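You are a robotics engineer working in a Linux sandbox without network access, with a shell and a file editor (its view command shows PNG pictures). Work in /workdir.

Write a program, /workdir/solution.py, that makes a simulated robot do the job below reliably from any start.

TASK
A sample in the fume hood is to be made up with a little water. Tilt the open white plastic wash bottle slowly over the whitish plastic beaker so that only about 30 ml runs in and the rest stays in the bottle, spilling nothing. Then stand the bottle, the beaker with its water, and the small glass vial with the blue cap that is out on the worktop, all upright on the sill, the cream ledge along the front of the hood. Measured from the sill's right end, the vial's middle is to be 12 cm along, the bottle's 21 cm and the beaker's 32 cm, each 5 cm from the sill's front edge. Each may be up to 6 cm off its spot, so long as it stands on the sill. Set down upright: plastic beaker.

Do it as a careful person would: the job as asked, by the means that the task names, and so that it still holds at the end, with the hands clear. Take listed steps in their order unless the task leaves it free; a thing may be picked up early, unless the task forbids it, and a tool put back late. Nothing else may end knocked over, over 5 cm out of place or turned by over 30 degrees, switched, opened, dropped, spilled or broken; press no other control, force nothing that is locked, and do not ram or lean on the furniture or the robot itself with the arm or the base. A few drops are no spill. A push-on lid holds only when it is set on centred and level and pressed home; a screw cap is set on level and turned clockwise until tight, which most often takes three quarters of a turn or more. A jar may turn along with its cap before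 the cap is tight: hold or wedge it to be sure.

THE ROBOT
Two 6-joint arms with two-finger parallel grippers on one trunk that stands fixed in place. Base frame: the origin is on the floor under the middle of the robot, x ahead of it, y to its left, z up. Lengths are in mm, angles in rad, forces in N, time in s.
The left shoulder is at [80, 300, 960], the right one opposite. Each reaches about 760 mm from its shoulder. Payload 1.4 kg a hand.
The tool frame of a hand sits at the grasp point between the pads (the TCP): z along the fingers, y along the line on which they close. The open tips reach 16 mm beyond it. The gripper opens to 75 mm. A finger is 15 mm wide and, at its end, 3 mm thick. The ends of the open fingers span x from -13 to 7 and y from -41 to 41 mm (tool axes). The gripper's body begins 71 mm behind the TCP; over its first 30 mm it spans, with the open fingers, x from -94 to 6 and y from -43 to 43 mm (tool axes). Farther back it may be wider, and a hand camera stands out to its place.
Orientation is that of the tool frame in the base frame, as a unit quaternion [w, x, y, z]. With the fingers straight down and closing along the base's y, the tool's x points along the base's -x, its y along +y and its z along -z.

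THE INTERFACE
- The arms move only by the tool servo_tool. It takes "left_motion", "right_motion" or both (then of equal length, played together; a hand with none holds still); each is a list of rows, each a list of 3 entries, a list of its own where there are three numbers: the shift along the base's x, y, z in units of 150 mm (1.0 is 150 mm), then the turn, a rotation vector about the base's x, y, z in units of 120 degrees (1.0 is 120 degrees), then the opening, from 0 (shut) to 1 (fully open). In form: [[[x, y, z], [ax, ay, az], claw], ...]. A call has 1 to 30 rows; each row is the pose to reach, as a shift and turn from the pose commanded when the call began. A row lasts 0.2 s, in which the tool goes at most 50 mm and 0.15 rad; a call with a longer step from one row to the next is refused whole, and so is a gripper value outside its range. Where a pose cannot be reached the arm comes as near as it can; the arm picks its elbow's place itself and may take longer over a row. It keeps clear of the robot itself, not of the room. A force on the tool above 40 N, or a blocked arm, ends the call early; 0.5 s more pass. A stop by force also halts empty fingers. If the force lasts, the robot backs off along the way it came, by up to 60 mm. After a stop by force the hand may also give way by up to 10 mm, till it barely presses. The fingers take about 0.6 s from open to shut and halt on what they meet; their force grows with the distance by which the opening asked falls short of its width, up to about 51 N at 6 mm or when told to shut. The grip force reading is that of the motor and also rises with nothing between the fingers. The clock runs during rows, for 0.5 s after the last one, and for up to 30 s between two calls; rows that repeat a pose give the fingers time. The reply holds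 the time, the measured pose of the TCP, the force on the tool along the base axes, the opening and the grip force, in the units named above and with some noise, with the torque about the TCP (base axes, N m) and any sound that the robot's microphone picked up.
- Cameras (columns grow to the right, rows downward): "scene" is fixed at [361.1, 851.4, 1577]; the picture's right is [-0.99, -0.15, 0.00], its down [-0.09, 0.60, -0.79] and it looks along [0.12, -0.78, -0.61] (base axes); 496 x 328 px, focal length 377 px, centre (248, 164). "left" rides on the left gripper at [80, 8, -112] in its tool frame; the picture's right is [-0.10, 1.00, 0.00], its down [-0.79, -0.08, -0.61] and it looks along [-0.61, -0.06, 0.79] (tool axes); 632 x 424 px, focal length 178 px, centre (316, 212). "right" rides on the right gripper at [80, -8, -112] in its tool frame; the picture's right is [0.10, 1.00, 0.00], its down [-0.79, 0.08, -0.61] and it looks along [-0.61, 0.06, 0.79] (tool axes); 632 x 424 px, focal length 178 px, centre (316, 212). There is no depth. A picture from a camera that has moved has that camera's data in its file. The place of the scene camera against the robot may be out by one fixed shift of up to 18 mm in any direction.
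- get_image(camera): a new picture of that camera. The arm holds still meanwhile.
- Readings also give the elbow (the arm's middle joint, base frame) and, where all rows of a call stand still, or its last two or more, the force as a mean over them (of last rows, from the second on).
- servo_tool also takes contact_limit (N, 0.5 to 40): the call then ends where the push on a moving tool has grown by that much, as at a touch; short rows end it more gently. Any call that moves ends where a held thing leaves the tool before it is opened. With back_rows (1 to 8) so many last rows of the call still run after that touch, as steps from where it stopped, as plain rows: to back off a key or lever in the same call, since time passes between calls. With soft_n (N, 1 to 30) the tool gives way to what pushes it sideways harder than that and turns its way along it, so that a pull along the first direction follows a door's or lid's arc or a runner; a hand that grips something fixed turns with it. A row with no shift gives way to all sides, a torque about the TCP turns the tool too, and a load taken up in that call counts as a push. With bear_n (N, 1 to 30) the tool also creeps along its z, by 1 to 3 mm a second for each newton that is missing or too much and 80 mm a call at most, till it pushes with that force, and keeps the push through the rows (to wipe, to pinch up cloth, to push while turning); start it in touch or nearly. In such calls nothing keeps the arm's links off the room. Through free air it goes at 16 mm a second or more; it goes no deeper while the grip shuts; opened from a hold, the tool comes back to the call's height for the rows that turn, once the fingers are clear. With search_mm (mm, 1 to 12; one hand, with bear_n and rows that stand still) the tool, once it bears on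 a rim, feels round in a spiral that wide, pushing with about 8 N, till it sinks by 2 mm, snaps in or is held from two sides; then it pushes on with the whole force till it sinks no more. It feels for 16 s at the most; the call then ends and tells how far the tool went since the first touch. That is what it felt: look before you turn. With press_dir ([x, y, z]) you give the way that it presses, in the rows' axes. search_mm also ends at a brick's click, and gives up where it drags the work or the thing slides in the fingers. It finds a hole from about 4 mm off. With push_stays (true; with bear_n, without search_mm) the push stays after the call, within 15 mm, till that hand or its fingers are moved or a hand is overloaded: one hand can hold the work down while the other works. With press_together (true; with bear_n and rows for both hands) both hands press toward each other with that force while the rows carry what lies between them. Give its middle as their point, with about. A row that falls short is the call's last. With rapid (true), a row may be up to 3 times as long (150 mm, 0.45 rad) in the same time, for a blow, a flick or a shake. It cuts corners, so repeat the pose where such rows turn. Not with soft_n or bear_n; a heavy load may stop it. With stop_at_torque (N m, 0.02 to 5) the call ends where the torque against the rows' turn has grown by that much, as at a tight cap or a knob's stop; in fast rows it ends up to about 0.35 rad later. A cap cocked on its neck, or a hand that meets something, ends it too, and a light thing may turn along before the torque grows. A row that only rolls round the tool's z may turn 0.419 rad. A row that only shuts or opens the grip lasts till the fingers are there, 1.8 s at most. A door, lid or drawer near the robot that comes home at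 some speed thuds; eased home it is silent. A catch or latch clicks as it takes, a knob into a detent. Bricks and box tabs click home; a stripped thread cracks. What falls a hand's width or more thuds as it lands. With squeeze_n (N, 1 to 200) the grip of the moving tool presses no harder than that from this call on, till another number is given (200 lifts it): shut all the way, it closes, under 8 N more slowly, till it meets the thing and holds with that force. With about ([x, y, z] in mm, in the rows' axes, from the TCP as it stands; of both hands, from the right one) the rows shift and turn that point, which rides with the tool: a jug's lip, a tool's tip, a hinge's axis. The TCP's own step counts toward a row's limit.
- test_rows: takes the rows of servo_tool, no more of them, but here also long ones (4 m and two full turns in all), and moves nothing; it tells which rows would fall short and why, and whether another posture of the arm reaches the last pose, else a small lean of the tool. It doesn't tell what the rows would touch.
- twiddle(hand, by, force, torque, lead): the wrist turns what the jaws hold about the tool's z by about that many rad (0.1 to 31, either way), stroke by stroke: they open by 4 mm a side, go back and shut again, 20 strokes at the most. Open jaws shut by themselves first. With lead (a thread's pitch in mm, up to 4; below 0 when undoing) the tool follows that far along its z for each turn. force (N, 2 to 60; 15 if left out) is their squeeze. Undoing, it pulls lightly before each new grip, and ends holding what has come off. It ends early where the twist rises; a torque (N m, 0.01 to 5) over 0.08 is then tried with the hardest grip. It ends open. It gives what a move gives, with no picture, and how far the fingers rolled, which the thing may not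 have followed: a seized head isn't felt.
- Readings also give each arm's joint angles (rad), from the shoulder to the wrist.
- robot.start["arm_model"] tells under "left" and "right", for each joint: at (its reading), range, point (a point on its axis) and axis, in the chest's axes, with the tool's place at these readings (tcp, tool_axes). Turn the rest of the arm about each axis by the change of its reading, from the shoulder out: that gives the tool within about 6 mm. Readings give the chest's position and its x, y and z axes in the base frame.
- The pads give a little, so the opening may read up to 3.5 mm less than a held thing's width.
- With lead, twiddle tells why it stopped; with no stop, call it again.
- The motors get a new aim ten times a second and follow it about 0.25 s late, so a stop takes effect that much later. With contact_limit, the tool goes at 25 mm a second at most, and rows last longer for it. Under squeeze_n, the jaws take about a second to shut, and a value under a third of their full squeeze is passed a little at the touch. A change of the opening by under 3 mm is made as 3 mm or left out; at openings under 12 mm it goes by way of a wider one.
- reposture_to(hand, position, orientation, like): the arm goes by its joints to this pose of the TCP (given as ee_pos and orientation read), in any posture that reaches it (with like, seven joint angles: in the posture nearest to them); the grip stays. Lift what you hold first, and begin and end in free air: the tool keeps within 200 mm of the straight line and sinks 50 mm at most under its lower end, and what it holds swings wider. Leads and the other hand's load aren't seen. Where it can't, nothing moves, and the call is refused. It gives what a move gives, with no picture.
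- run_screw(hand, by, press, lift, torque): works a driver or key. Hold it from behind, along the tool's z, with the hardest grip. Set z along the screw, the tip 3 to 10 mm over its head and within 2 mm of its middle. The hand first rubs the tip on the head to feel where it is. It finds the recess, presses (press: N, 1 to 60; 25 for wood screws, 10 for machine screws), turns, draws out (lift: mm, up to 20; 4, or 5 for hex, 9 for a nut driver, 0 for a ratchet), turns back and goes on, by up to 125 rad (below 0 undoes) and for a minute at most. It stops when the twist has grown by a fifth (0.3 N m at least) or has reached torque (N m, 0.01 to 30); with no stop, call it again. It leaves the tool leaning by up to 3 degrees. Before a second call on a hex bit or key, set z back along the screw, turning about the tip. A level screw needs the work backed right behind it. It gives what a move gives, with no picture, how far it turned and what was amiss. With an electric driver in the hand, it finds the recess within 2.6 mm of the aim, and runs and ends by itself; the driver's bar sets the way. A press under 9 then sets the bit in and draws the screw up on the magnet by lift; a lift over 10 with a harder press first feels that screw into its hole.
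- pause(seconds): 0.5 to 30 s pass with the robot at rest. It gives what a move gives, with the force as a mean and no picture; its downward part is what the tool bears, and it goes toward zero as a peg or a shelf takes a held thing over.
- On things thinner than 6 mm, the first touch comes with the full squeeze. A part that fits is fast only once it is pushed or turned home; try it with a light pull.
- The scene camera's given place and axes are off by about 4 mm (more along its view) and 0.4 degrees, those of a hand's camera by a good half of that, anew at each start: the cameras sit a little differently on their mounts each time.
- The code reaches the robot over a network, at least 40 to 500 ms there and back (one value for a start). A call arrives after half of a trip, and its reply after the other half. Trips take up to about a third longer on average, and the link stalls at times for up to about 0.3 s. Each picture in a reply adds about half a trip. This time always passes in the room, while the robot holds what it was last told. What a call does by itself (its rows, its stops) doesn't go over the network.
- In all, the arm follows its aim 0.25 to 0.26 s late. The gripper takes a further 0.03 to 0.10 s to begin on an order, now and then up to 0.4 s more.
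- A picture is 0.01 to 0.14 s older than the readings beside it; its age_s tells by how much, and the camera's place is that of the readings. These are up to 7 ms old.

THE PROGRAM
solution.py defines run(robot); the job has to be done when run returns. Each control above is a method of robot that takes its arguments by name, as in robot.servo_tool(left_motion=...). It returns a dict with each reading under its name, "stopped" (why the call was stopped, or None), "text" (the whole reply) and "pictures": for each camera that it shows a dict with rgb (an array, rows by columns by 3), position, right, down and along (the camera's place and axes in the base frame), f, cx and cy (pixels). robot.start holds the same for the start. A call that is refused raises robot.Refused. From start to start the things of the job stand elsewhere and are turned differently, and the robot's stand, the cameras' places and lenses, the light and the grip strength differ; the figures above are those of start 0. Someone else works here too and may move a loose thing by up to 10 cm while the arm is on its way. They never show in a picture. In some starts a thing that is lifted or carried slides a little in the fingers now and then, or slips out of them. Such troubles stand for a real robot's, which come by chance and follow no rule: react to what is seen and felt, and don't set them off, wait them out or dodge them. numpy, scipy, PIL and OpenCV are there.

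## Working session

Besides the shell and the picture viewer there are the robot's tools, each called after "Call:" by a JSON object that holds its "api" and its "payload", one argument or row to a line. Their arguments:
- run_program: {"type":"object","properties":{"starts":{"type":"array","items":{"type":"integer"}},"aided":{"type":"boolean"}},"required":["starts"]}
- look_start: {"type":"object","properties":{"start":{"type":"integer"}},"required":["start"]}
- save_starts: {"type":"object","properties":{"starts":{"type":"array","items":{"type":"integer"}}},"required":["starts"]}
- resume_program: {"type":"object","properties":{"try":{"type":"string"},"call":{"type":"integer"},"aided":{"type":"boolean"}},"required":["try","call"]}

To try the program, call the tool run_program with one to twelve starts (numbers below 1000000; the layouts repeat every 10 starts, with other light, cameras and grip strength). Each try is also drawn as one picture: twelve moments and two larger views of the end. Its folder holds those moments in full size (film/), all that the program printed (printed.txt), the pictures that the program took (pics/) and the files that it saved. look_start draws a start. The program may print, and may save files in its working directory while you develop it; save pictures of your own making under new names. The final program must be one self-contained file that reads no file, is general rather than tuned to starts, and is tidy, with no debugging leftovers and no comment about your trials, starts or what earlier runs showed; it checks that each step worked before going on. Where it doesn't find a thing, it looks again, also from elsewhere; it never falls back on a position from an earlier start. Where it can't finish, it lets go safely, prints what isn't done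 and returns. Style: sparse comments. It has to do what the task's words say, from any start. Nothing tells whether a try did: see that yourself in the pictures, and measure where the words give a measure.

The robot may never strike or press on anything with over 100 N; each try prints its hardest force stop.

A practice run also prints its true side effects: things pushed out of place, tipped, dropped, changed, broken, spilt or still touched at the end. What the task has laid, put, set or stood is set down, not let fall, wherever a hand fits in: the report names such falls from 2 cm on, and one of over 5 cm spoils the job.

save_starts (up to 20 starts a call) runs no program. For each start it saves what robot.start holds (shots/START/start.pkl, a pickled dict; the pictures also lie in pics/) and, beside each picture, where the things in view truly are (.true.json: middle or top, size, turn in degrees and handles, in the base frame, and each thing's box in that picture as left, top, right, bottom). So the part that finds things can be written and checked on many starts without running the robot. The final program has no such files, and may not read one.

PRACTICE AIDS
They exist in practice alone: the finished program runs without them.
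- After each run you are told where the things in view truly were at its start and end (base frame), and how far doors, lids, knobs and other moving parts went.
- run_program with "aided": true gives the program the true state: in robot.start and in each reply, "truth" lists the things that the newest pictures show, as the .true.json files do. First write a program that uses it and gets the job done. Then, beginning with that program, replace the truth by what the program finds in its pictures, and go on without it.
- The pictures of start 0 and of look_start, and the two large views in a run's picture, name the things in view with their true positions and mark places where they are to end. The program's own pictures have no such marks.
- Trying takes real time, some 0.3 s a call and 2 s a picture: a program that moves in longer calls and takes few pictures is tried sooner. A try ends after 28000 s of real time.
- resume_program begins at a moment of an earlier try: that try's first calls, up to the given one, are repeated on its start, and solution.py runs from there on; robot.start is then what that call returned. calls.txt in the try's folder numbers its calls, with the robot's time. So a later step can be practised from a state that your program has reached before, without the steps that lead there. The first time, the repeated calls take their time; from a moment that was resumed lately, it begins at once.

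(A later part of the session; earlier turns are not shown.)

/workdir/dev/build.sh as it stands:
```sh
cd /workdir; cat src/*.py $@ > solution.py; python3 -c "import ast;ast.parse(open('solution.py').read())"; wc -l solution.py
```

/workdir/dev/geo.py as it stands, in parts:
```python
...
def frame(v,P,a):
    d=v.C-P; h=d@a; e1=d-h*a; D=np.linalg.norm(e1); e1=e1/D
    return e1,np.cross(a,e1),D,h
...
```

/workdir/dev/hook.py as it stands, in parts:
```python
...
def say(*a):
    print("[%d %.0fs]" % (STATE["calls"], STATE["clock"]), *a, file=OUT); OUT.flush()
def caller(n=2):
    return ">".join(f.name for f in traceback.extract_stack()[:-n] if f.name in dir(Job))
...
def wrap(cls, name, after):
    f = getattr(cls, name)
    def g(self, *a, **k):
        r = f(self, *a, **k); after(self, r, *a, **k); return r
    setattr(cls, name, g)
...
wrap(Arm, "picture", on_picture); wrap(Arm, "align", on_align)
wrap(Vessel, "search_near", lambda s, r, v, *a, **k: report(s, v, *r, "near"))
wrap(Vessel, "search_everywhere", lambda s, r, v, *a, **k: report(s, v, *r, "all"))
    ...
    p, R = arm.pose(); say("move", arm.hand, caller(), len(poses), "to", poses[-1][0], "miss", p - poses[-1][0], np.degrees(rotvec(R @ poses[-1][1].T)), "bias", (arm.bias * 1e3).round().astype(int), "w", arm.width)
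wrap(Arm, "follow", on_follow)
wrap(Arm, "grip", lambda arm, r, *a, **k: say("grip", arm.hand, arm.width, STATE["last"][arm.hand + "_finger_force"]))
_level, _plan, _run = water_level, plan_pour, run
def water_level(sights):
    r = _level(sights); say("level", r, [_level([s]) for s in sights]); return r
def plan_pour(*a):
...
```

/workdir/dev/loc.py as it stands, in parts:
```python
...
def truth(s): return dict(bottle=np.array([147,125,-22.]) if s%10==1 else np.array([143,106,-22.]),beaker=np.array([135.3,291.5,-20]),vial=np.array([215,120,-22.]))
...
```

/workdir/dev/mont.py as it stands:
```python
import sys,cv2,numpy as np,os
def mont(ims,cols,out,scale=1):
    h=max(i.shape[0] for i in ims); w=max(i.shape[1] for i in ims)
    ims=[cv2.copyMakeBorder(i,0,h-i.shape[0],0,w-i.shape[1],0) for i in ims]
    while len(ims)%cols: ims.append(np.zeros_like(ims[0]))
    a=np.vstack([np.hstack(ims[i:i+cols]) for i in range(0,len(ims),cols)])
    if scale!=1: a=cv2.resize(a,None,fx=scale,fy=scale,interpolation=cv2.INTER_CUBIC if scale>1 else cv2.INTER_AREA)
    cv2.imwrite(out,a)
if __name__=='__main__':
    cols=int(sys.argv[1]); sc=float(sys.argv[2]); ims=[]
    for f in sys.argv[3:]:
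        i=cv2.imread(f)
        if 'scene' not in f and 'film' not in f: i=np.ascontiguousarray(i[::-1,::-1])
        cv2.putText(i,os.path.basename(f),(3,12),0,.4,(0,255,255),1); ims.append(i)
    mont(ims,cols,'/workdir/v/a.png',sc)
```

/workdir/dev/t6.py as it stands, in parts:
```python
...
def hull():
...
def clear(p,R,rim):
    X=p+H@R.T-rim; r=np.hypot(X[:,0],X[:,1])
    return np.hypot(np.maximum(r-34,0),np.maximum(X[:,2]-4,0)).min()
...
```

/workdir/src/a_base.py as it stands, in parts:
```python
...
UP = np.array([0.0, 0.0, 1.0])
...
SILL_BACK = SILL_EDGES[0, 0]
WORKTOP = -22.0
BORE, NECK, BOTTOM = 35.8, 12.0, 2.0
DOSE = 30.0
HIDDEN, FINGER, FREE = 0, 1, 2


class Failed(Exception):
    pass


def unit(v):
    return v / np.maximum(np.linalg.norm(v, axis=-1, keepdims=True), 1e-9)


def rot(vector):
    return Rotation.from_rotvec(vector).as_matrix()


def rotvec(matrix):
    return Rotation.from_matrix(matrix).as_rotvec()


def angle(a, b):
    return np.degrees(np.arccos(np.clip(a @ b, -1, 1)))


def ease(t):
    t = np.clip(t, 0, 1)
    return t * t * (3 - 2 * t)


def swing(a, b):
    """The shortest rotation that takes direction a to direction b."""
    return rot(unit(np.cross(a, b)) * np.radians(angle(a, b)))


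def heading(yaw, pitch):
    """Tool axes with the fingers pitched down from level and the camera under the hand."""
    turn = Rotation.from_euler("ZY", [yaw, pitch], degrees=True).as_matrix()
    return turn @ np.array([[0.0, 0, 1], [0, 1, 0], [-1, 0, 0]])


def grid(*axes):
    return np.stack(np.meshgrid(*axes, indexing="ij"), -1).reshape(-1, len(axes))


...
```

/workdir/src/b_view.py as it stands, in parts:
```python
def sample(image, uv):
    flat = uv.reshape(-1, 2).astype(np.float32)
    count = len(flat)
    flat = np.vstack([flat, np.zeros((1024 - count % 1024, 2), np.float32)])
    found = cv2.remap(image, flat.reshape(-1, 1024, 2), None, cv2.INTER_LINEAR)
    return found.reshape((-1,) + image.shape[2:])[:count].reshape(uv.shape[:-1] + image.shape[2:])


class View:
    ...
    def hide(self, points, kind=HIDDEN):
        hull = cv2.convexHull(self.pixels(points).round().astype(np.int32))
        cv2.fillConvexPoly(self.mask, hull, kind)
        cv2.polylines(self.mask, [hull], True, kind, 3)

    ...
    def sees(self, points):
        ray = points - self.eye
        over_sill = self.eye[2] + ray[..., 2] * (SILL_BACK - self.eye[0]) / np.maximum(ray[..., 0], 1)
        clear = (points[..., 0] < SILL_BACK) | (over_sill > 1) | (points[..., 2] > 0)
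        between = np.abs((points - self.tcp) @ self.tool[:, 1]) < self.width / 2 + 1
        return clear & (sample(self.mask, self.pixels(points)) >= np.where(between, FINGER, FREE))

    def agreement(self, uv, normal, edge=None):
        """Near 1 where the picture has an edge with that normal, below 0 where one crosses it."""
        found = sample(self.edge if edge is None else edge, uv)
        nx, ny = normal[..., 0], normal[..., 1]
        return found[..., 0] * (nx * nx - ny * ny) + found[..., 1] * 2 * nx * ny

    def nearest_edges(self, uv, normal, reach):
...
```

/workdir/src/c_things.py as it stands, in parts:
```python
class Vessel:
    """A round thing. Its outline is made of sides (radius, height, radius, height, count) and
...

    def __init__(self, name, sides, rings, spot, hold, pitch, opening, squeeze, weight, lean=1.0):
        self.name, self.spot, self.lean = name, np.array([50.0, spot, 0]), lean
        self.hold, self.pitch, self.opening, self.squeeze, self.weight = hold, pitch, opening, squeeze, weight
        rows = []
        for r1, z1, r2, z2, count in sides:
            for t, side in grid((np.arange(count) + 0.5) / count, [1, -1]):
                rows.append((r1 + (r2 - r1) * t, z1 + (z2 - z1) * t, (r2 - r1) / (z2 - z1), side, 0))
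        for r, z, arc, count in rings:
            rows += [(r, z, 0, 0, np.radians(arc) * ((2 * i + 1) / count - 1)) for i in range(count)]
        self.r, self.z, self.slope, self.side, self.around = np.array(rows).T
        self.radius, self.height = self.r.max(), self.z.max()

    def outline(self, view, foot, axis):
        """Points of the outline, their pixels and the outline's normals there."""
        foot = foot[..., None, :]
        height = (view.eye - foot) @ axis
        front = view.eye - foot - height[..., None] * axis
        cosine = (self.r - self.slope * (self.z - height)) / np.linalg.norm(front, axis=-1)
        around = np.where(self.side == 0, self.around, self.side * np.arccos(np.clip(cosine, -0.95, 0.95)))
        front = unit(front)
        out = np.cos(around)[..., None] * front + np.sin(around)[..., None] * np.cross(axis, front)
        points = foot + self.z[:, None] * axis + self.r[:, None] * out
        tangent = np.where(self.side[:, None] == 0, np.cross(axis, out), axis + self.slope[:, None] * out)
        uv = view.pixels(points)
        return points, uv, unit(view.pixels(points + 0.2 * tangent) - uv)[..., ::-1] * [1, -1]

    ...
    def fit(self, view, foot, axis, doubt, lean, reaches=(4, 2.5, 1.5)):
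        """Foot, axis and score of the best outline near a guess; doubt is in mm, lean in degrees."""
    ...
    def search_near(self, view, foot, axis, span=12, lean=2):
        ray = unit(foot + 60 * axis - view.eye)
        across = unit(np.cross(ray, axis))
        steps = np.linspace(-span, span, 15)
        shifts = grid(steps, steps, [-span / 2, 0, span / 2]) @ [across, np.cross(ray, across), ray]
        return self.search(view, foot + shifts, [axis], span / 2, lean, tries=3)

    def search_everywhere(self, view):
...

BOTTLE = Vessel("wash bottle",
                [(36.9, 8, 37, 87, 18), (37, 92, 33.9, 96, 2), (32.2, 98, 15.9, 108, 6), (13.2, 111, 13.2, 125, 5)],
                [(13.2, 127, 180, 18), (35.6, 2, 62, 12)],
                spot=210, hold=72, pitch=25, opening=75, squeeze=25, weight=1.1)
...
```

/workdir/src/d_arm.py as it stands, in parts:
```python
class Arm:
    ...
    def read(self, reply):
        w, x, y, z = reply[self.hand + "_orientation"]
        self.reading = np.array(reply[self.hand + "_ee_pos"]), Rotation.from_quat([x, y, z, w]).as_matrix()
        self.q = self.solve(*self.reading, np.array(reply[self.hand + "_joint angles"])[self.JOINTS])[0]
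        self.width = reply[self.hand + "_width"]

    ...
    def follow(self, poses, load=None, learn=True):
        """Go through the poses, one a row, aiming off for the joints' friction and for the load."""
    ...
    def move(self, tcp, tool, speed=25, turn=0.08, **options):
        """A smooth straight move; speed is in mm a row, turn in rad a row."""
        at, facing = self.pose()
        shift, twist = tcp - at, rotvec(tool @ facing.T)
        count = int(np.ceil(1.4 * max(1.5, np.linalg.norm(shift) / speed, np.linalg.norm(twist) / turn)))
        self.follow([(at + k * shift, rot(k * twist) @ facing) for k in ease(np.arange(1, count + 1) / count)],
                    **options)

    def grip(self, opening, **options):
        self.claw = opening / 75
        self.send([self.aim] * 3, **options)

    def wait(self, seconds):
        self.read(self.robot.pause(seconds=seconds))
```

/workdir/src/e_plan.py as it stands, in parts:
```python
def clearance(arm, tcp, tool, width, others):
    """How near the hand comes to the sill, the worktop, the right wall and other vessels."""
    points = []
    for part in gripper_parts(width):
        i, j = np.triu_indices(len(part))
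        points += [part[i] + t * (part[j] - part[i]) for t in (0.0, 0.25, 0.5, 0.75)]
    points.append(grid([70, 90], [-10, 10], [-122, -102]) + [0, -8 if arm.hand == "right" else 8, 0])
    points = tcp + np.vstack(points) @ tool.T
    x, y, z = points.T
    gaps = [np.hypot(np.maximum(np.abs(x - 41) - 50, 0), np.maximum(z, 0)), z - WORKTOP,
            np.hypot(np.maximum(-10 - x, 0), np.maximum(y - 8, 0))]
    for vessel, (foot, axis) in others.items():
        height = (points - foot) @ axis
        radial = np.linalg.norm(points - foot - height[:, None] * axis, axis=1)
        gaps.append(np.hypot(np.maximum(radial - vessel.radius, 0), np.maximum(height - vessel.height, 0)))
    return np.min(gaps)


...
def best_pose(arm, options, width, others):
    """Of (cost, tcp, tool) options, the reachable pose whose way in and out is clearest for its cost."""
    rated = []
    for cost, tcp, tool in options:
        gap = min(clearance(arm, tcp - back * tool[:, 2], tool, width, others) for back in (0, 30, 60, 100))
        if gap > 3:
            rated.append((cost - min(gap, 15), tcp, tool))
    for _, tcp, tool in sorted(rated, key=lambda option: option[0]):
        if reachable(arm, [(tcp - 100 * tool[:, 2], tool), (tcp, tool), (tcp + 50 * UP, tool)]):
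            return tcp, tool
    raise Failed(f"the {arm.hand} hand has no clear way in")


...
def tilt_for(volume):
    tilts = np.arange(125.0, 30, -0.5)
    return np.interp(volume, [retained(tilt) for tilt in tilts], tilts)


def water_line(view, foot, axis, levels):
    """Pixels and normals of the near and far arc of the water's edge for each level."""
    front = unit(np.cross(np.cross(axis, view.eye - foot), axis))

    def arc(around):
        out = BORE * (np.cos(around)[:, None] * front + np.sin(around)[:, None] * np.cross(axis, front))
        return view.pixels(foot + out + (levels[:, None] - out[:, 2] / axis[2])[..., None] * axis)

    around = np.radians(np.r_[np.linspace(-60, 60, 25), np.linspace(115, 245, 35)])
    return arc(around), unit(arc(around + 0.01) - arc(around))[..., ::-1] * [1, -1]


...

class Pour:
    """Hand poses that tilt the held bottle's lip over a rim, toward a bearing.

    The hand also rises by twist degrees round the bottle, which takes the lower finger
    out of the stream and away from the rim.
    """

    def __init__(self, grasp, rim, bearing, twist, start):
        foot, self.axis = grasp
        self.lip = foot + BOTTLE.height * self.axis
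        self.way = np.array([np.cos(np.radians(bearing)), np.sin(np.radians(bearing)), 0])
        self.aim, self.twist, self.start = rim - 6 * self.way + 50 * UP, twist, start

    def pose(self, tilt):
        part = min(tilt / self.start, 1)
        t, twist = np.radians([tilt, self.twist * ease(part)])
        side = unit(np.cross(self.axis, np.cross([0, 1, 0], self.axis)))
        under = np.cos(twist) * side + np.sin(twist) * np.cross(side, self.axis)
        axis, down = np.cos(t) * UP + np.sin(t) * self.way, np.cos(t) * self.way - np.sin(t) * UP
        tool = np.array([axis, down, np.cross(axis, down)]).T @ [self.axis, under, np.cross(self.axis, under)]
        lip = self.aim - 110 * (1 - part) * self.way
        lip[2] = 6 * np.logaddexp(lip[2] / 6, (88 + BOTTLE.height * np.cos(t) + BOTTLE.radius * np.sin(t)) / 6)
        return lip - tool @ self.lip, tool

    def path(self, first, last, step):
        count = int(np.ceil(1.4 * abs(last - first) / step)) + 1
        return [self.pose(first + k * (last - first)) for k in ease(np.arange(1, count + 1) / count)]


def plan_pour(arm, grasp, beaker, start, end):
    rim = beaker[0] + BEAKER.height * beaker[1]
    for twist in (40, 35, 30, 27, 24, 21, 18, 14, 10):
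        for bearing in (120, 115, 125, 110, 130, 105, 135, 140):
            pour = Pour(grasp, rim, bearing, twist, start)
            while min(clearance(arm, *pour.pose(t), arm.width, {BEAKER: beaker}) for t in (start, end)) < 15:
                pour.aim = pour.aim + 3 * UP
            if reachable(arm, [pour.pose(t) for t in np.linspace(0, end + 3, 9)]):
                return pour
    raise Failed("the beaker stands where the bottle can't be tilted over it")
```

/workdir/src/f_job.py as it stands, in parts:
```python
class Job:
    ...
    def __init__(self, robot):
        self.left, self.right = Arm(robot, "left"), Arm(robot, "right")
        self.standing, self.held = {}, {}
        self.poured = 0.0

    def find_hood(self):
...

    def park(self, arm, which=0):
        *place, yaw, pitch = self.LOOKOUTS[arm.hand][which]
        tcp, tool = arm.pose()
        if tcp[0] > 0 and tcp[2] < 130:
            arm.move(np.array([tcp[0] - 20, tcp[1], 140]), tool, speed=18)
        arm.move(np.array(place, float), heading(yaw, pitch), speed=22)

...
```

View /workdir/v/a.png

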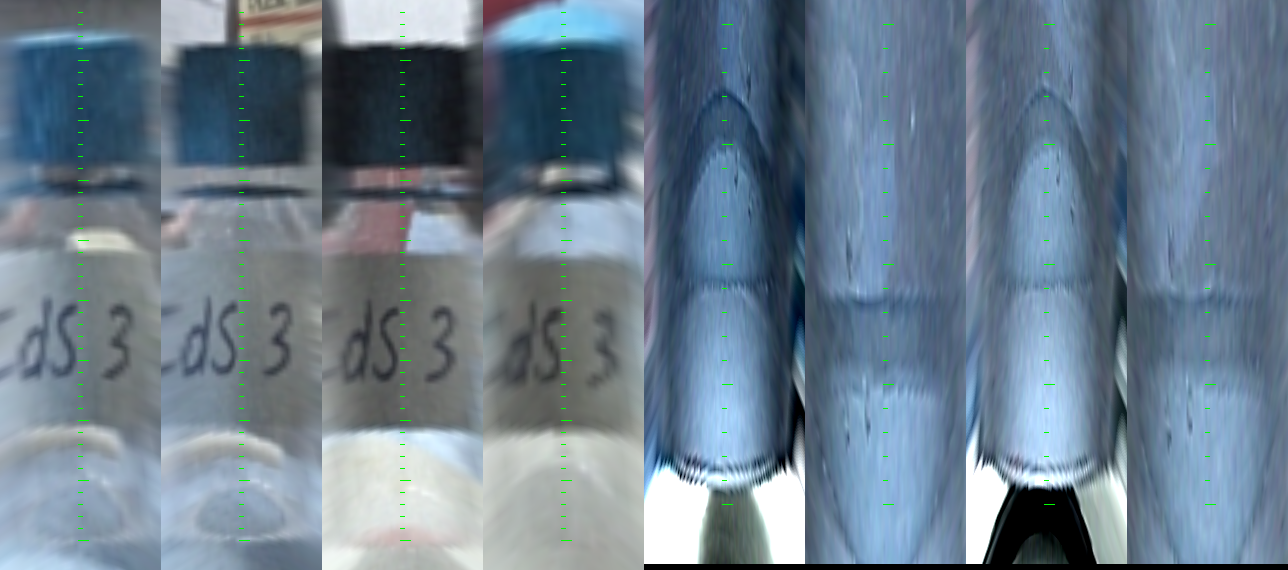

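```bash
cd /workdir; cp -r src dev/src_ctx2; python3 - <<'E'
def sub(f,a,b):
    s=open(f).read(); assert a in s,(f,a); open(f,'w').write(s.replace(a,b))
sub('src/a_base.py','''WORKTOP = -22.0
BORE, NECK, BOTTOM = 35.8, 12.0, 2.0
DOSE = 30.0
''','''WORKTOP, CLUTTER = -22.0, 88.0
BORE, NECK, BOTTOM = 35.5, 12.0, 3.1
DOSE = 30.0
FOUND = 0.5
''')
sub('src/a_base.py','''class Failed(Exception):
    pass
''','''class Failed(Exception):
    pass


class Blocked(Failed):
    pass
''')
s=open('src/c_things.py').read(); s=s[:s.index('BOTTLE = Vessel')]+'''BOTTLE = Vessel("wash bottle", [(37, 8, 37, 87, 22), (36.3, 93, 31, 97.3, 2), (13.2, 113, 13.2, 125, 5)],
                [(13.2, 127, 180, 18), (33, 2.8, 45, 10)],
                spot=210, hold=72, pitch=25, opening=75, squeeze=30, weight=1.1)
BEAKER = Vessel("beaker", [(29.3, 10, 30.8, 86, 14)], [(34, 92, 180, 40), (29.3, 4, 70, 10)],
                spot=320, hold=58, pitch=34, opening=75, squeeze=15, weight=0.5, lean=6.0)
VIAL = Vessel("vial", [(13.5, 4, 13.5, 48, 8), (12.5, 64, 12.5, 81, 5)],
              [(12.5, 82.7, 75, 7), (12.5, 62.7, 75, 7), (13.5, 47.7, 55, 4), (13.5, 18.5, 55, 4), (12, 0.3, 60, 4)],
              spot=120, hold=44, pitch=42, opening=50, squeeze=20, weight=0.25)
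VESSELS = BOTTLE, BEAKER, VIAL


'''
s=s.replace('''    def outline(self''','''    def hull(self, foot, axis):
        across = unit(np.cross(axis, [0.3, 1, 0.2]))
        ring = self.radius * rot(np.linspace(0, 2 * np.pi, 16)[:, None] * axis) @ across
        return np.vstack([foot + ring + z * axis for z in np.linspace(0, self.height, 4)])

    def outline(self''')
open('src/c_things.py','w').write(s)

sub('src/e_plan.py','''def clearance(arm, tcp, tool, width, others):
    """How near the hand comes to the sill, the worktop, the right wall and other vessels."""
    points = []
''','''def clearance(arm, tcp, tool, width, others, load=np.zeros((0, 3))):
    """How near the hand and its load come to the sill, the worktop, the right wall and other vessels."""
    points = [load]
''')
sub('src/e_plan.py','raise Failed(f"the {arm.hand} hand has no clear way in")','raise Blocked(f"the {arm.hand} hand has no clear way in")')
s=open('src/e_plan.py').read()
a=s.index('def water_line'); b=s.index('class Pour')
s=s[:a]+'''def arc(view, foot, axis, degrees):
    """Directions out from the axis, counted from the side that faces the camera."""
    front = unit(np.cross(np.cross(axis, view.eye - foot), axis))
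    return rot(np.radians(degrees)[:, None] * axis) @ front


def on_base(view, foot, axis):
    """The bottle's foot, moved along the axis till the dark band round its base is where it belongs."""
    z = np.arange(9, -2, -0.05)
    ring = foot + 33 * arc(view, foot, axis, np.arange(-35, 36, 2)) + z[:, None, None] * axis
    shade = np.median(sample(view.smooth, view.pixels(ring)).mean(2), 1)
    dark = shade < 0.85 * np.maximum.accumulate(shade)
    return foot + (z[dark.argmax()] - BOTTOM) * axis if dark.any() else foot


def water_line(view, foot, axis, levels, degrees):
    """Pixels and normals of an arc of the water's edge for each level."""
    def pixels(degrees):
        out = BORE * arc(view, foot, axis, degrees)
        return view.pixels(foot + out + (levels[:, None] - out[:, 2] / axis[2])[..., None] * axis)

    return pixels(degrees), unit(pixels(degrees + 0.5) - pixels(degrees))[..., ::-1] * [1, -1]


def water_level(sights):
    """The water's height in the bottle from several (view, foot, axis), or None."""
    near, far = np.linspace(-60, 60, 25), np.linspace(115, 245, 45)
    levels = np.arange(BOTTOM + 3, 75, 0.2)
    scores = np.mean([view.agreement(*water_line(view, foot, axis, levels, np.r_[near, far])).mean(1)
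                      for view, foot, axis in sights], 0)
    found = []
    for view, foot, axis in sights:
        level = levels[scores.argmax()]
        for reach in (1.5, 1):
            (uv, higher), (normal, _) = water_line(view, foot, axis, level + np.arange(2.0), far)
            edges, weight = view.nearest_edges(uv, normal, reach)
            rises = ((edges - uv) * normal).sum(1) / ((higher - uv) * normal).sum(1)
            level += np.median(rises[weight >= np.median(weight)])
        found.append(level)
    return np.median(found) if scores.max() > 0.3 else None


def cords_on_sill(view):
    """The points of the sill's top that are in view, and those of them that a dark cord covers."""
    x, y = np.arange(6, 90, 2.0), np.arange(20, 440, 2.0)
    points = grid(x, y, [3])
    shade = sample(view.smooth, view.pixels(points)).mean(1).reshape(len(x), -1)
    dark = shade < 0.5 * cv2.morphologyEx(shade, cv2.MORPH_CLOSE, np.ones((1, 21), np.uint8))
    return view.sees(points), points, dark.ravel()


def free_spot(vessel, cords, others):
    """The place nearest to the vessel's spot that keeps clear of cords and other vessels."""
    play = max(43 - vessel.radius, 0)
    spots = grid(np.arange(50 - play, 50.1 + play), vessel.spot[1] + np.arange(-46, 47), [0])
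    cost = np.linalg.norm((spots - vessel.spot) * [1.5, 1, 1], axis=1)
    cost += 1e3 * (np.linalg.norm(spots - vessel.spot, axis=1) > 46)
    if len(cords):
        gap = np.linalg.norm(spots[:, None, :2] - cords[:, :2], axis=2).min(1) - vessel.r[vessel.z < 15].max()
        cost += 10 * np.maximum(8 - gap, 0)
    for other, (foot, _) in others.items():
        gap = np.linalg.norm((spots - foot)[:, :2], axis=1) - vessel.radius - other.radius
        cost += (foot[0] < SILL_BACK + 10) * (3 * np.maximum(24 - gap, 0) + 10 * np.maximum(12 - gap, 0))
    return spots[cost.argmin()]


'''+s[b:]
s=s.replace('''        foot, self.axis = grasp
        self.lip = foot + BOTTLE.height * self.axis
''','''        self.grasp = grasp
''').replace('''        part = min(tilt / self.start, 1)
        t, twist = np.radians([tilt, self.twist * ease(part)])
        side = unit(np.cross(self.axis, np.cross([0, 1, 0], self.axis)))
        under = np.cos(twist) * side + np.sin(twist) * np.cross(side, self.axis)
''','''        part, (foot, held) = min(tilt / self.start, 1), self.grasp
        t, twist = np.radians([tilt, self.twist * ease(part)])
        side = unit(np.cross(held, np.cross([0, 1, 0], held)))
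        under = np.cos(twist) * side + np.sin(twist) * np.cross(side, held)
''').replace('@ [self.axis, under, np.cross(self.axis, under)]','@ [held, under, np.cross(held, under)]').replace('(88 + BOTTLE','(CLUTTER + BOTTLE').replace('return lip - tool @ self.lip, tool','return lip - tool @ (foot + BOTTLE.height * held), tool')
s=s.replace('for t in (start, end)) < 15','for t in (start, end)) < 20').replace('raise Failed("the beaker stands','raise Blocked("the beaker stands')
open('src/e_plan.py','w').write(s)

s=open('src/f_job.py').read()
s=s[:s.index('    def park(')]
s=s.replace('''        self.standing, self.held = {}, {}
        self.poured = 0.0
''','''        self.standing, self.held, self.cords = {}, {}, {}
        self.full, self.poured, self.lag = None, 0.0, 0.5
''')
s+='''    def travel(self, arm, tcp, tool, speed=20, floor=-50):
        """Go to a pose along the lowest way that is clear."""
        at, facing = arm.pose()
        twist = rotvec(tool @ facing.T)
        load = self.held[arm][0].hull(*self.held[arm][1]) if arm in self.held else np.zeros((0, 3))

        def gap(place, part):
            return clearance(arm, place, rot(part * twist) @ facing, arm.width, self.standing, load)

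        need = min(13, gap(at, 0), gap(tcp, 1)) - 1
        for height in [floor, *np.arange(max(floor, min(at[2], tcp[2])) + 20, 215, 15)]:
            first, last = (np.r_[p[:2], max(p[2], height)] for p in (at, tcp))
            if all(gap(first + k * (last - first), k) > need for k in np.linspace(0, 1, 15)):
                break
        if first[2] > at[2] + 2:
            arm.move(first, facing, speed)
        if last[2] > tcp[2] + 2:
            arm.move(last, tool, speed)
        arm.move(tcp, tool, speed)

    def park(self, arm, which=0):
        *place, yaw, pitch = self.LOOKOUTS[arm.hand][which]
        arm.claw = 1.0
        if np.linalg.norm(arm.pose()[0] - place) > 8:
            self.travel(arm, np.array(place, float), heading(yaw, pitch), 24)

    def look(self, arm):
        """A picture from an empty hand, which also brings its map of the sill up to date."""
        view = arm.look()
        seen, points, dark = cords_on_sill(view)
        self.cords[arm] = points, np.where(seen, dark, self.cords[arm][1] if arm in self.cords else False)
        return view

    def survey(self, arm, which):
        self.park(arm, which)
        view, seen = self.look(arm), {}
        carried = [vessel for vessel, _ in self.held.values()]
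        fits = {vessel: vessel.search_everywhere(view) for vessel in VESSELS if vessel not in carried}
        for vessel, (foot, axis, score) in sorted(fits.items(), key=lambda item: -item[1][2]):
            if score > FOUND and all(np.linalg.norm(foot - place) > 30 for place, _ in seen.values()):
                seen[vessel] = foot, axis
        self.standing.update(seen)
        return seen

    def find(self, arm, vessel):
        for which in range(3):
            if vessel in self.survey(arm, which):
                return self.standing[vessel]
        raise Blocked(f"the {vessel.name} wasn't found")

    def others(self, vessel):
        return {other: place for other, place in self.standing.items() if other is not vessel}

    def spot(self, arm, vessel):
        points, dark = self.cords[arm]
        others = self.others(vessel)
        if vessel is BOTTLE and not self.in_place(BEAKER):
            others[BEAKER] = free_spot(BEAKER, points[dark], {}), UP
        return free_spot(vessel, points[dark], others)

    def in_place(self, vessel):
        foot, axis = self.standing.get(vessel, (np.full(3, 1e3), UP))
        return (np.linalg.norm(foot - vessel.spot) < 52 and abs(foot[2]) < 8 and angle(axis, UP) < 4.5
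                and abs(foot[0] - 50) < 52 - 0.8 * vessel.radius)

    def in_hand(self, arm, view):
        """Refit the held vessel; gives its foot and axis in the hood frame."""
        vessel, (foot, axis) = self.held[arm]
        guess = view.tcp + view.tool @ foot, view.tool @ axis
        foot, axis, score = vessel.fit(view, *guess, 2, 1.5, (2, 1.5))
        *moved, better = vessel.search_near(view, *guess, 16, 6)
        if better > score + 0.06:
            foot, axis, score = *moved, better
        if score < 0.4:
            raise Failed(f"the {vessel.name} isn't seen in the hand")
        self.held[arm] = vessel, ((foot - view.tcp) @ view.tool, axis @ view.tool)
        return foot, axis

    def pick(self, arm, vessel):
        foot, axis = self.find(arm, vessel)
        yaw = self.YAWS[arm.hand]
        options = [(0.15 * abs(turn) + 0.6 * abs(tip), foot + vessel.hold * axis,
                    swing(UP, axis) @ heading(yaw + turn, vessel.pitch + tip))
                   for turn, tip in grid(np.arange(-24, 33, 4), [-6, -3, 0, 4, 8])]
        tcp, tool = best_pose(arm, options, vessel.opening, self.others(vessel))
        upright = swing(axis, UP) @ tool
        arm.claw = vessel.opening / 75
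        self.travel(arm, tcp - 100 * tool[:, 2], tool)
        for back, speed in ((65, 10), (45, 6), (45, 3), (45, 3), (2, 4), (None, 0)):
            foot, axis, score = vessel.search_near(self.look(arm), foot, axis, 14, vessel.lean)
            if score < FOUND - 0.03:
                raise Failed(f"the {vessel.name} isn't where it was")
            self.standing[vessel] = foot, axis
            if back:
                tool = swing(UP, axis) @ upright
                arm.move(foot + vessel.hold * axis - back * tool[:, 2], tool, speed, learn=back > 2)
        arm.grip(0, squeeze_n=vessel.squeeze)
        tcp, tool = arm.pose()
        if abs(arm.width - 2 * vessel.radius + 4) > 9:
            raise Failed(f"the fingers missed the {vessel.name}")
        self.held[arm] = vessel, ((foot - tcp) @ tool, axis @ tool)
        del self.standing[vessel]
        arm.move(tcp + 3 * UP, tool, 1, load=vessel.weight, learn=False)
        arm.move(tcp + (22 - foot[2]) * UP, tool, 8)
        if self.in_hand(arm, arm.look())[0][2] < 5:
            raise Failed(f"the {vessel.name} didn't come up")

    def over(self, arm, spot):
        """The tool's axes for standing the held vessel upright at a spot."""
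        vessel, (foot, axis) = self.held[arm]
        level = swing(heading(0, vessel.pitch) @ axis, UP) @ heading(0, vessel.pitch)
        tools = [(0.15 * abs(turn), rot(np.radians(self.YAWS[arm.hand] + turn) * UP) @ level)
                 for turn in range(-28, 33, 4)]
        return best_pose(arm, [(cost, spot - tool @ foot, tool) for cost, tool in tools],
                         vessel.opening, self.others(vessel))[1]

    def volume(self, floor=-50):
        """The ml in the held bottle, read at three leans just above the sill."""
        arm, sights = self.right, []
        spot = self.spot(arm, BOTTLE)
        upright = self.over(arm, spot)
        for lean, height in ((-0.1, 30), (0, 22), (0.1, 18)):
            tool = rot(lean * upright[:, 1]) @ upright
            self.travel(arm, spot + height * UP - tool @ self.held[arm][1][0], tool, 14, -50 if sights else floor)
            arm.wait(1.5)
            view = arm.look()
            foot, axis = self.in_hand(arm, view)
            foot, axis, _ = BOTTLE.fit(view, on_base(view, foot, axis), axis, 1, 1.5, (1.2, 1.2))
            sights.append((view, on_base(view, foot, axis), axis))
        level = water_level(sights)
        if level is None:
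            raise Failed("the water in the bottle can't be seen")
        volume = np.pi * BORE ** 2 * (level - BOTTOM) / 1e3
        self.full = self.full or volume
        self.poured = self.full - volume
        return volume

    def tip(self, onset, end):
        """Tilt the bottle over the beaker as far as end and back; gives the tilt reached."""
        arm, start = self.right, onset - 11
        watched = beaker = self.find(self.left, BEAKER)
        for _ in range(2):
            pour = plan_pour(arm, self.held[arm][1], beaker, start, end)
            self.travel(arm, *pour.pose(0), 14, pour.pose(0)[0][2])
            if beaker is watched:
                *beaker, score = BEAKER.search_near(arm.look(), *beaker, 20, 5)
                if score < FOUND:
                    raise Failed("the beaker isn't where it was")
        try:
            arm.follow(pour.path(0, start, 2.5))
            foot, axis = self.in_hand(arm, arm.look())
            if np.linalg.norm(foot + BOTTLE.height * axis - pour.aim) > 14:
                raise Failed("the bottle has slid in the fingers")
            pour.grasp = self.held[arm][1]
            arm.follow(pour.path(start, onset - 4, 0.7))
            foot, _, score = BEAKER.search_near(self.left.look(), *watched, 10, 2)
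            if score < FOUND - 0.05 or np.linalg.norm(foot - watched[0]) > 8:
                raise Failed("the beaker has been moved")
            arm.follow(pour.path(onset - 4, end, 0.3))
            arm.wait(3)
            return angle(arm.pose()[1] @ pour.grasp[1], UP)
        finally:
            if self.holds(arm):
                tilt = angle(arm.pose()[1] @ pour.grasp[1], UP)
                arm.follow(pour.path(tilt, min(tilt, start), 1.2) + pour.path(min(tilt, start), 0, 2.5))

    def dose(self):
        """Pour in portions: the first stays short and shows how the flow answers to the tilt."""
        arm = self.right
        if arm not in self.held:
            self.pick(arm, BOTTLE)
        volume, portion = self.volume(arm.pose()[0][2]), 20
        for _ in range(6):
            if self.poured > DOSE - 2.5:
                return
            goal = volume - min(DOSE - self.poured, portion)
            reached = self.tip(tilt_for(volume) + min(self.lag, 0), tilt_for(goal) + self.lag)
            before, volume = volume, self.volume(arm.pose()[0][2])
            self.lag, portion = reached - tilt_for(volume), DOSE if before - volume > 3 else 20
            print(f"pour full {self.full:.1f} poured {self.poured:.1f} reached {reached:.1f} lag {self.lag:.1f}")

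    def place(self, arm):
        vessel, (foot, axis) = self.held[arm]
        spot = self.spot(arm, vessel)
        tool = self.over(arm, spot)
        for height, speed in ((22, 12), (8, 4), (-3, 1.5), (-3, 1.5), (-3, 1.5)):
            tcp = spot + height * UP - tool @ foot
            if height > 10:
                self.travel(arm, tcp, tool, speed)
            else:
                arm.move(tcp, tool, speed, 0.05, learn=height > 0)
            if self.in_hand(arm, arm.look())[0][2] < 2.5 and height < 0:
                break
            foot, axis = self.held[arm][1]
            tool = swing(tool @ axis, UP) @ tool
        self.standing[vessel] = spot, UP
        self.release(arm)
        foot, axis, score = vessel.search_near(arm.look(), spot, UP, 14, 4)
        self.standing[vessel] = foot, axis
        print("placed", vessel.name, foot, angle(axis, UP), score)
        if score < FOUND - 0.05 or not self.in_place(vessel):
            raise Failed(f"the {vessel.name} doesn't stand right")
        self.park(arm)

    def holds(self, arm):
        return arm in self.held and arm.width > 2 * self.held[arm][0].radius - 14

    def release(self, arm):
        """Let the weight go, open the fingers and draw them straight back."""
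        vessel, _ = self.held.pop(arm, (BOTTLE, None))
        if arm.load:
            arm.follow([arm.pose()] * 3, load=0, learn=False)
        arm.grip(max(vessel.opening, 75 * arm.claw))
        tcp, tool = arm.pose()
        arm.move(tcp - 40 * tool[:, 2], tool, 4, learn=False)
        arm.move(tcp - 100 * tool[:, 2], tool, 12)

    def stand(self, vessel, arm):
        if arm not in self.held:
            self.pick(arm, vessel)
        self.place(arm)

    def attempt(self, step, *arguments):
        """Run a step; after trouble, draw back the empty hands and give the trouble."""
        try:
            return step(*arguments)
        except Failed as trouble:
            print("trouble:", trouble)
            for arm in (self.left, self.right):
                arm.wait(1)
                if not self.holds(arm) and (arm in self.held or arm.pose()[0][2] < 100):
                    self.release(arm)
            return trouble

    def do(self):
        self.find_hood()
        for _ in range(6):
            if not self.attempt(self.dose):
                break
        for vessel in VESSELS:
            arms = [self.left, self.right] if vessel is BEAKER else [self.right, self.left]
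            for _ in range(5):
                trouble = self.attempt(self.stand, vessel, arms[0])
                if not trouble:
                    break
                if isinstance(trouble, Blocked) and arms[0] not in self.held:
                    self.park(arms[0])
                    arms.reverse()


def run(robot):
    Job(robot).do()
'''
open('src/f_job.py','w').write(s)
E
python3 - <<'E'
exec(open('/workdir/dev/loc.py').read())
import time
L=load('007_start3')
for i in (2,3,4,5,6,11,25,26,27,28,29,35):
    v=view(L[i]); seen,P,d=cords_on_sill(v); c=P[seen&d]
    b=free_spot(BEAKER,c,{}); o=free_spot(BOTTLE,c,{BEAKER:(b,UP)}); print(i,len(c),c.min(0) if len(c) else '',c.max(0) if len(c) else '',b,o,free_spot(VIAL,c,{BOTTLE:(o,UP)}))
for i in (2,11,25,35):
    v=view(L[i])
    for m in VESSELS:
        t=time.time(); f,a,s=m.search_everywhere(v); print(i,m.name,f,'%.2f %.1fs'%(s,time.time()-t))
E
```

```text
2 124 [  6. 300.   3.] [ 88. 402.   3.] [ 59. 296.   0.] [ 50. 201.   0.] [ 49.5 120.    0. ]
3 253 [18. 20.  3.] [ 88. 408.   3.] [ 59. 294.   0.] [ 44. 200.   0.] [ 49.5 120.    0. ]
4 185 [54. 20.  3.] [ 88. 408.   3.] [ 49. 315.   0.] [ 49. 212.   0.] [ 49.5 120.    0. ]
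5 67 [62. 20.  3.] [ 88. 406.   3.] [ 50. 320.   0.] [ 50. 210.   0.] [ 49.5 120.    0. ]
6 42 [54. 22.  3.] [ 88. 172.   3.] [ 50. 320.   0.] [ 50. 210.   0.] [ 49.5 120.    0. ]
11 286 [  6. 306.   3.] [ 88. 402.   3.] [ 59. 284.   0.] [ 50. 189.   0.] [ 49.5 114.    0. ]
25 309 [  6. 308.   3.] [ 88. 406.   3.] [ 59. 290.   0.] [ 50. 195.   0.] [ 49.5 120.    0. ]
26 438 [  6. 222.   3.] [ 88. 404.   3.] [ 59. 288.   0.] [ 50. 193.   0.] [ 49.5 118.    0. ]
27 433 [  6. 226.   3.] [ 88. 404.   3.] [ 57. 285.   0.] [ 50. 190.   0.] [ 49.5 115.    0. ]
28 406 [  8. 220.   3.] [ 88. 404.   3.] [ 55. 284.   0.] [ 50. 189.   0.] [ 49.5 114.    0. ]
29 332 [ 14. 190.   3.] [ 88. 402.   3.] [ 49. 277.   0.] [ 44. 181.   0.] [ 51.5 107.    0. ]
35 26 [  6. 296.   3.] [ 22. 312.   3.] [ 57. 325.   0.] [ 50. 210.   0.] [ 49.5 120.    0. ]
2 wash bottle [148.4 111.7 -24.6] 0.66 0.7s
2 beaker [133.7 295.3 -20.1] 0.86 1.5s
2 vial [ 46.7 428.1  -1.3] 0.26 0.2s
11 wash bottle [195.9 368.3 -18. ] 0.52 0.5s
11 beaker [137.2 284.2 -20.7] 0.80 1.2s
11 vial [217.7 131.6 -20.2] 0.17 0.3s
25 wash bottle [ 46.  200.6  -3.7] 0.82 0.5s
25 beaker [136.8 287.1 -20.8] 0.81 1.3s
25 vial [226.8 126.2 -24.1] 0.26 0.3s
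35 wash bottle [ 45.6 209.8   0.3] 0.78 0.6s
35 beaker [ 49.8 323.1   3.3] 0.83 1.6s
35 vial [220.1 119.8 -23.8] 0.54 0.3s
```

```bash
cd /workdir/dev; cat > t31.py <<'E'
from t14 import *
import copy
S=[(37,8,37,87,22),(36.3,93,31,97.3,2),(13.2,113,13.2,125,5)]; R=[(13.2,127,180,18),(33,2.8,45,10)]
B2=Vessel('b',S+[(31,97.3,15.5,108,4)],R,0,72,25,75,25,1)
rows={}
for s in range(1,11):
    V,A=survey(s); T=truth(s)
    for t in ('rm','lm','ro'):
        for nm,m,k in (('bottle',BOTTLE,'bottle'),('bottle2',B2,'bottle'),('beaker',BEAKER,'beaker'),('vial',VIAL,'vial')):
            v=V[t]; f,a,sc=m.search_everywhere(v); ok=np.linalg.norm(f-T[k])<25
            w=copy.copy(v); w.mask=v.mask.copy(); w.hide(m.hull(T[k],UP)); fs=m.search_everywhere(w)[2] if ok else sc
            rows.setdefault((t,nm),[]).append((sc*100 if ok else 0,fs*100))
for k,r in rows.items():
    r=np.array(r).astype(int); print(k,'true',r[:,0],'false',r[:,1])
E
time python3 t31.py
```

```text
('rm', 'bottle') true [60 70 69 69 70 70 65 71 65 64] false [48 47 47 50 46 51 48 51 44 41]
('rm', 'bottle2') true [61 70 68 69 74 70 67 68 65 66] false [45 41 42 42 40 43 40 43 41 41]
('rm', 'beaker') true [82 86 85 79 84 83 76 82 85 85] false [52 54 50 54 46 55 50 50 48 49]
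('rm', 'vial') true [0 0 0 0 0 0 0 0 0 0] false [23 19 24 21 20 17 21 17 22 19]
('lm', 'bottle') true [ 0 63 72 59 66 65 59 68 62 61] false [54 52 53 53 57 59 48 56 53 53]
('lm', 'bottle2') true [ 0 61 69 58 65 64 57 67 61 58] false [48 47 45 46 52 57 44 51 46 47]
('lm', 'beaker') true [79 82 83 80 82 81 79 83 82 80] false [52 61 55 55 53 56 51 57 55 48]
('lm', 'vial') true [ 0  0  0  0  0 43 41  0  0  0] false [ 0  0  2  0  0  0  0  0 27  9]
('ro', 'bottle') true [77 77 75 76 79 77 73 74 67 78] false [45 42 44 46 42 45 46 45 47 46]
('ro', 'bottle2') true [75 77 75 75 76 76 72 74 68 76] false [44 39 42 42 37 40 47 44 44 45]
('ro', 'beaker') true [90 90 89 90 90 89 89 91 89 89] false [46 48 43 45 43 46 44 44 48 41]
('ro', 'vial') true [ 0 28 29 21 35 28  0 23 25 23] false [15 19 19 18 18 16 17 16 18 18]
real	2m57.615s
user	2m58.391s
sys	0m3.124s
```

```bash
cd /workdir; python3 - <<'E'
def sub(f,a,b):
    s=open(f).read(); assert a in s,(f,a); open(f,'w').write(s.replace(a,b))
sub('src/a_base.py','FOUND = 0.5\n','')
f='src/c_things.py'
sub(f,'''spot, hold, pitch, opening, squeeze, weight, lean=1.0):
        self.name, self.spot, self.lean = name, np.array([50.0, spot, 0]), lean''','''sure, spot, hold, pitch, opening, squeeze, weight, lean=1.0):
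        self.name, self.sure, self.spot, self.lean = name, sure, np.array([50.0, spot, 0]), lean''')
sub(f,'''Vessel("wash bottle", [(37, 8, 37, 87, 22), (36.3, 93, 31, 97.3, 2), (13.2, 113, 13.2, 125, 5)],''','''Vessel("wash bottle",
                [(37, 8, 37, 87, 22), (36.3, 93, 31, 97.3, 2), (31, 97.3, 15.5, 108, 4), (13.2, 113, 13.2, 125, 5)],''')
sub(f,'spot=210','sure=0.54, spot=210'); sub(f,'spot=320','sure=0.66, spot=320'); sub(f,'spot=120','sure=0.4, spot=120')
f='src/e_plan.py'
s=open(f).read(); a=s.index('def cords_on_sill'); b=s.index('def free_spot')
s=s[:a]+'''def cords_on_sill(view, standing):
    """The points of the sill's top that a dark cord is seen to cover."""
    for vessel, place in standing.items():
        view.hide(vessel.hull(*place))
    x = np.arange(6, 90, 2.0)
    points = grid(x, np.arange(70, 440, 2.0), [3])
    shade = sample(view.smooth, view.pixels(points)).mean(1).reshape(len(x), -1)
    dark = shade < 0.5 * cv2.morphologyEx(shade, cv2.MORPH_CLOSE, np.ones((1, 21), np.uint8))
    return points[dark.ravel() & view.sees(points) & (unit(view.eye - points)[:, 2] > 0.4)]


'''+s[b:]
open(f,'w').write(s)
f='src/f_job.py'
s=open(f).read(); a=s.index('    def look(self, arm)'); b=s.index('    def survey')
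s=s[:a]+s[b:]; open(f,'w').write(s)
sub(f,'self.standing, self.held, self.cords = {}, {}, {}','self.standing, self.held, self.cords = {}, {}, {self.left: [], self.right: []}')
sub(f,'view, seen = self.look(arm), {}','view, seen = arm.look(), {}')
sub(f,'if score > FOUND and all','if score > vessel.sure and all')
sub(f,'''        self.standing.update(seen)
''','''        self.standing.update(seen)
        self.cords[arm].append(cords_on_sill(view, self.standing))
''')
sub(f,'''        points, dark = self.cords[arm]
        others = self.others(vessel)
''','''        cords, others = np.vstack(self.cords[arm]), self.others(vessel)
''')
sub(f,'points[dark]','cords')
sub(f,'''            foot, axis, score = vessel.search_near(self.look(arm), foot, axis, 14, vessel.lean)
            if score < FOUND - 0.03:
                raise Failed(f"the {vessel.name} isn't where it was")
            self.standing[vessel] = foot, axis
''','''            view = arm.look()
            foot, axis, score = vessel.search_near(view, foot, axis, 14, vessel.lean)
            if score < vessel.sure:
                raise Failed(f"the {vessel.name} isn't where it was")
            self.standing[vessel] = foot, axis
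            self.cords[arm].append(cords_on_sill(view, self.standing))
''')
sub(f,'''            if back:
''','''            if back and (speed != 3 or abs((foot + vessel.hold * axis - view.tcp) @ view.tool[:, 1]) > 1.5):
''')
sub(f,'''                if score < FOUND:
                    raise Failed("the beaker isn't''','''                if score < BEAKER.sure:
                    raise Failed("the beaker isn't''')
sub(f,'if score < FOUND - 0.05 or np.linalg.norm(foot - watched','if score < BEAKER.sure - 0.1 or np.linalg.norm(foot - watched')
sub(f,'if score < FOUND - 0.05 or not self.in_place','if score < vessel.sure or not self.in_place')
sub(f,'if score < 0.4:\n            raise Failed(f"the {vessel.name} isn\'t seen','if score < vessel.sure - 0.1:\n            raise Failed(f"the {vessel.name} isn\'t seen')
f='dev/hook.py'
sub(f,'''*r, "near"))''','''*r, "near") if "in_hand" not in caller() else 0)''')
sub(f,'''wrap(Arm, "follow", on_follow)''','''wrap(Arm, "follow", on_follow)
wrap(Job, "spot", lambda s, r, arm, v: say("spot", v.name, r))''')
sub(f,'''say("level", r, [_level([s]) for s in sights])''','''say("level", r, np.array([_level([s]) or 0 for s in sights]))''')
E
sh dev/build.sh dev/hook.py
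```

```text
962 solution.py
```

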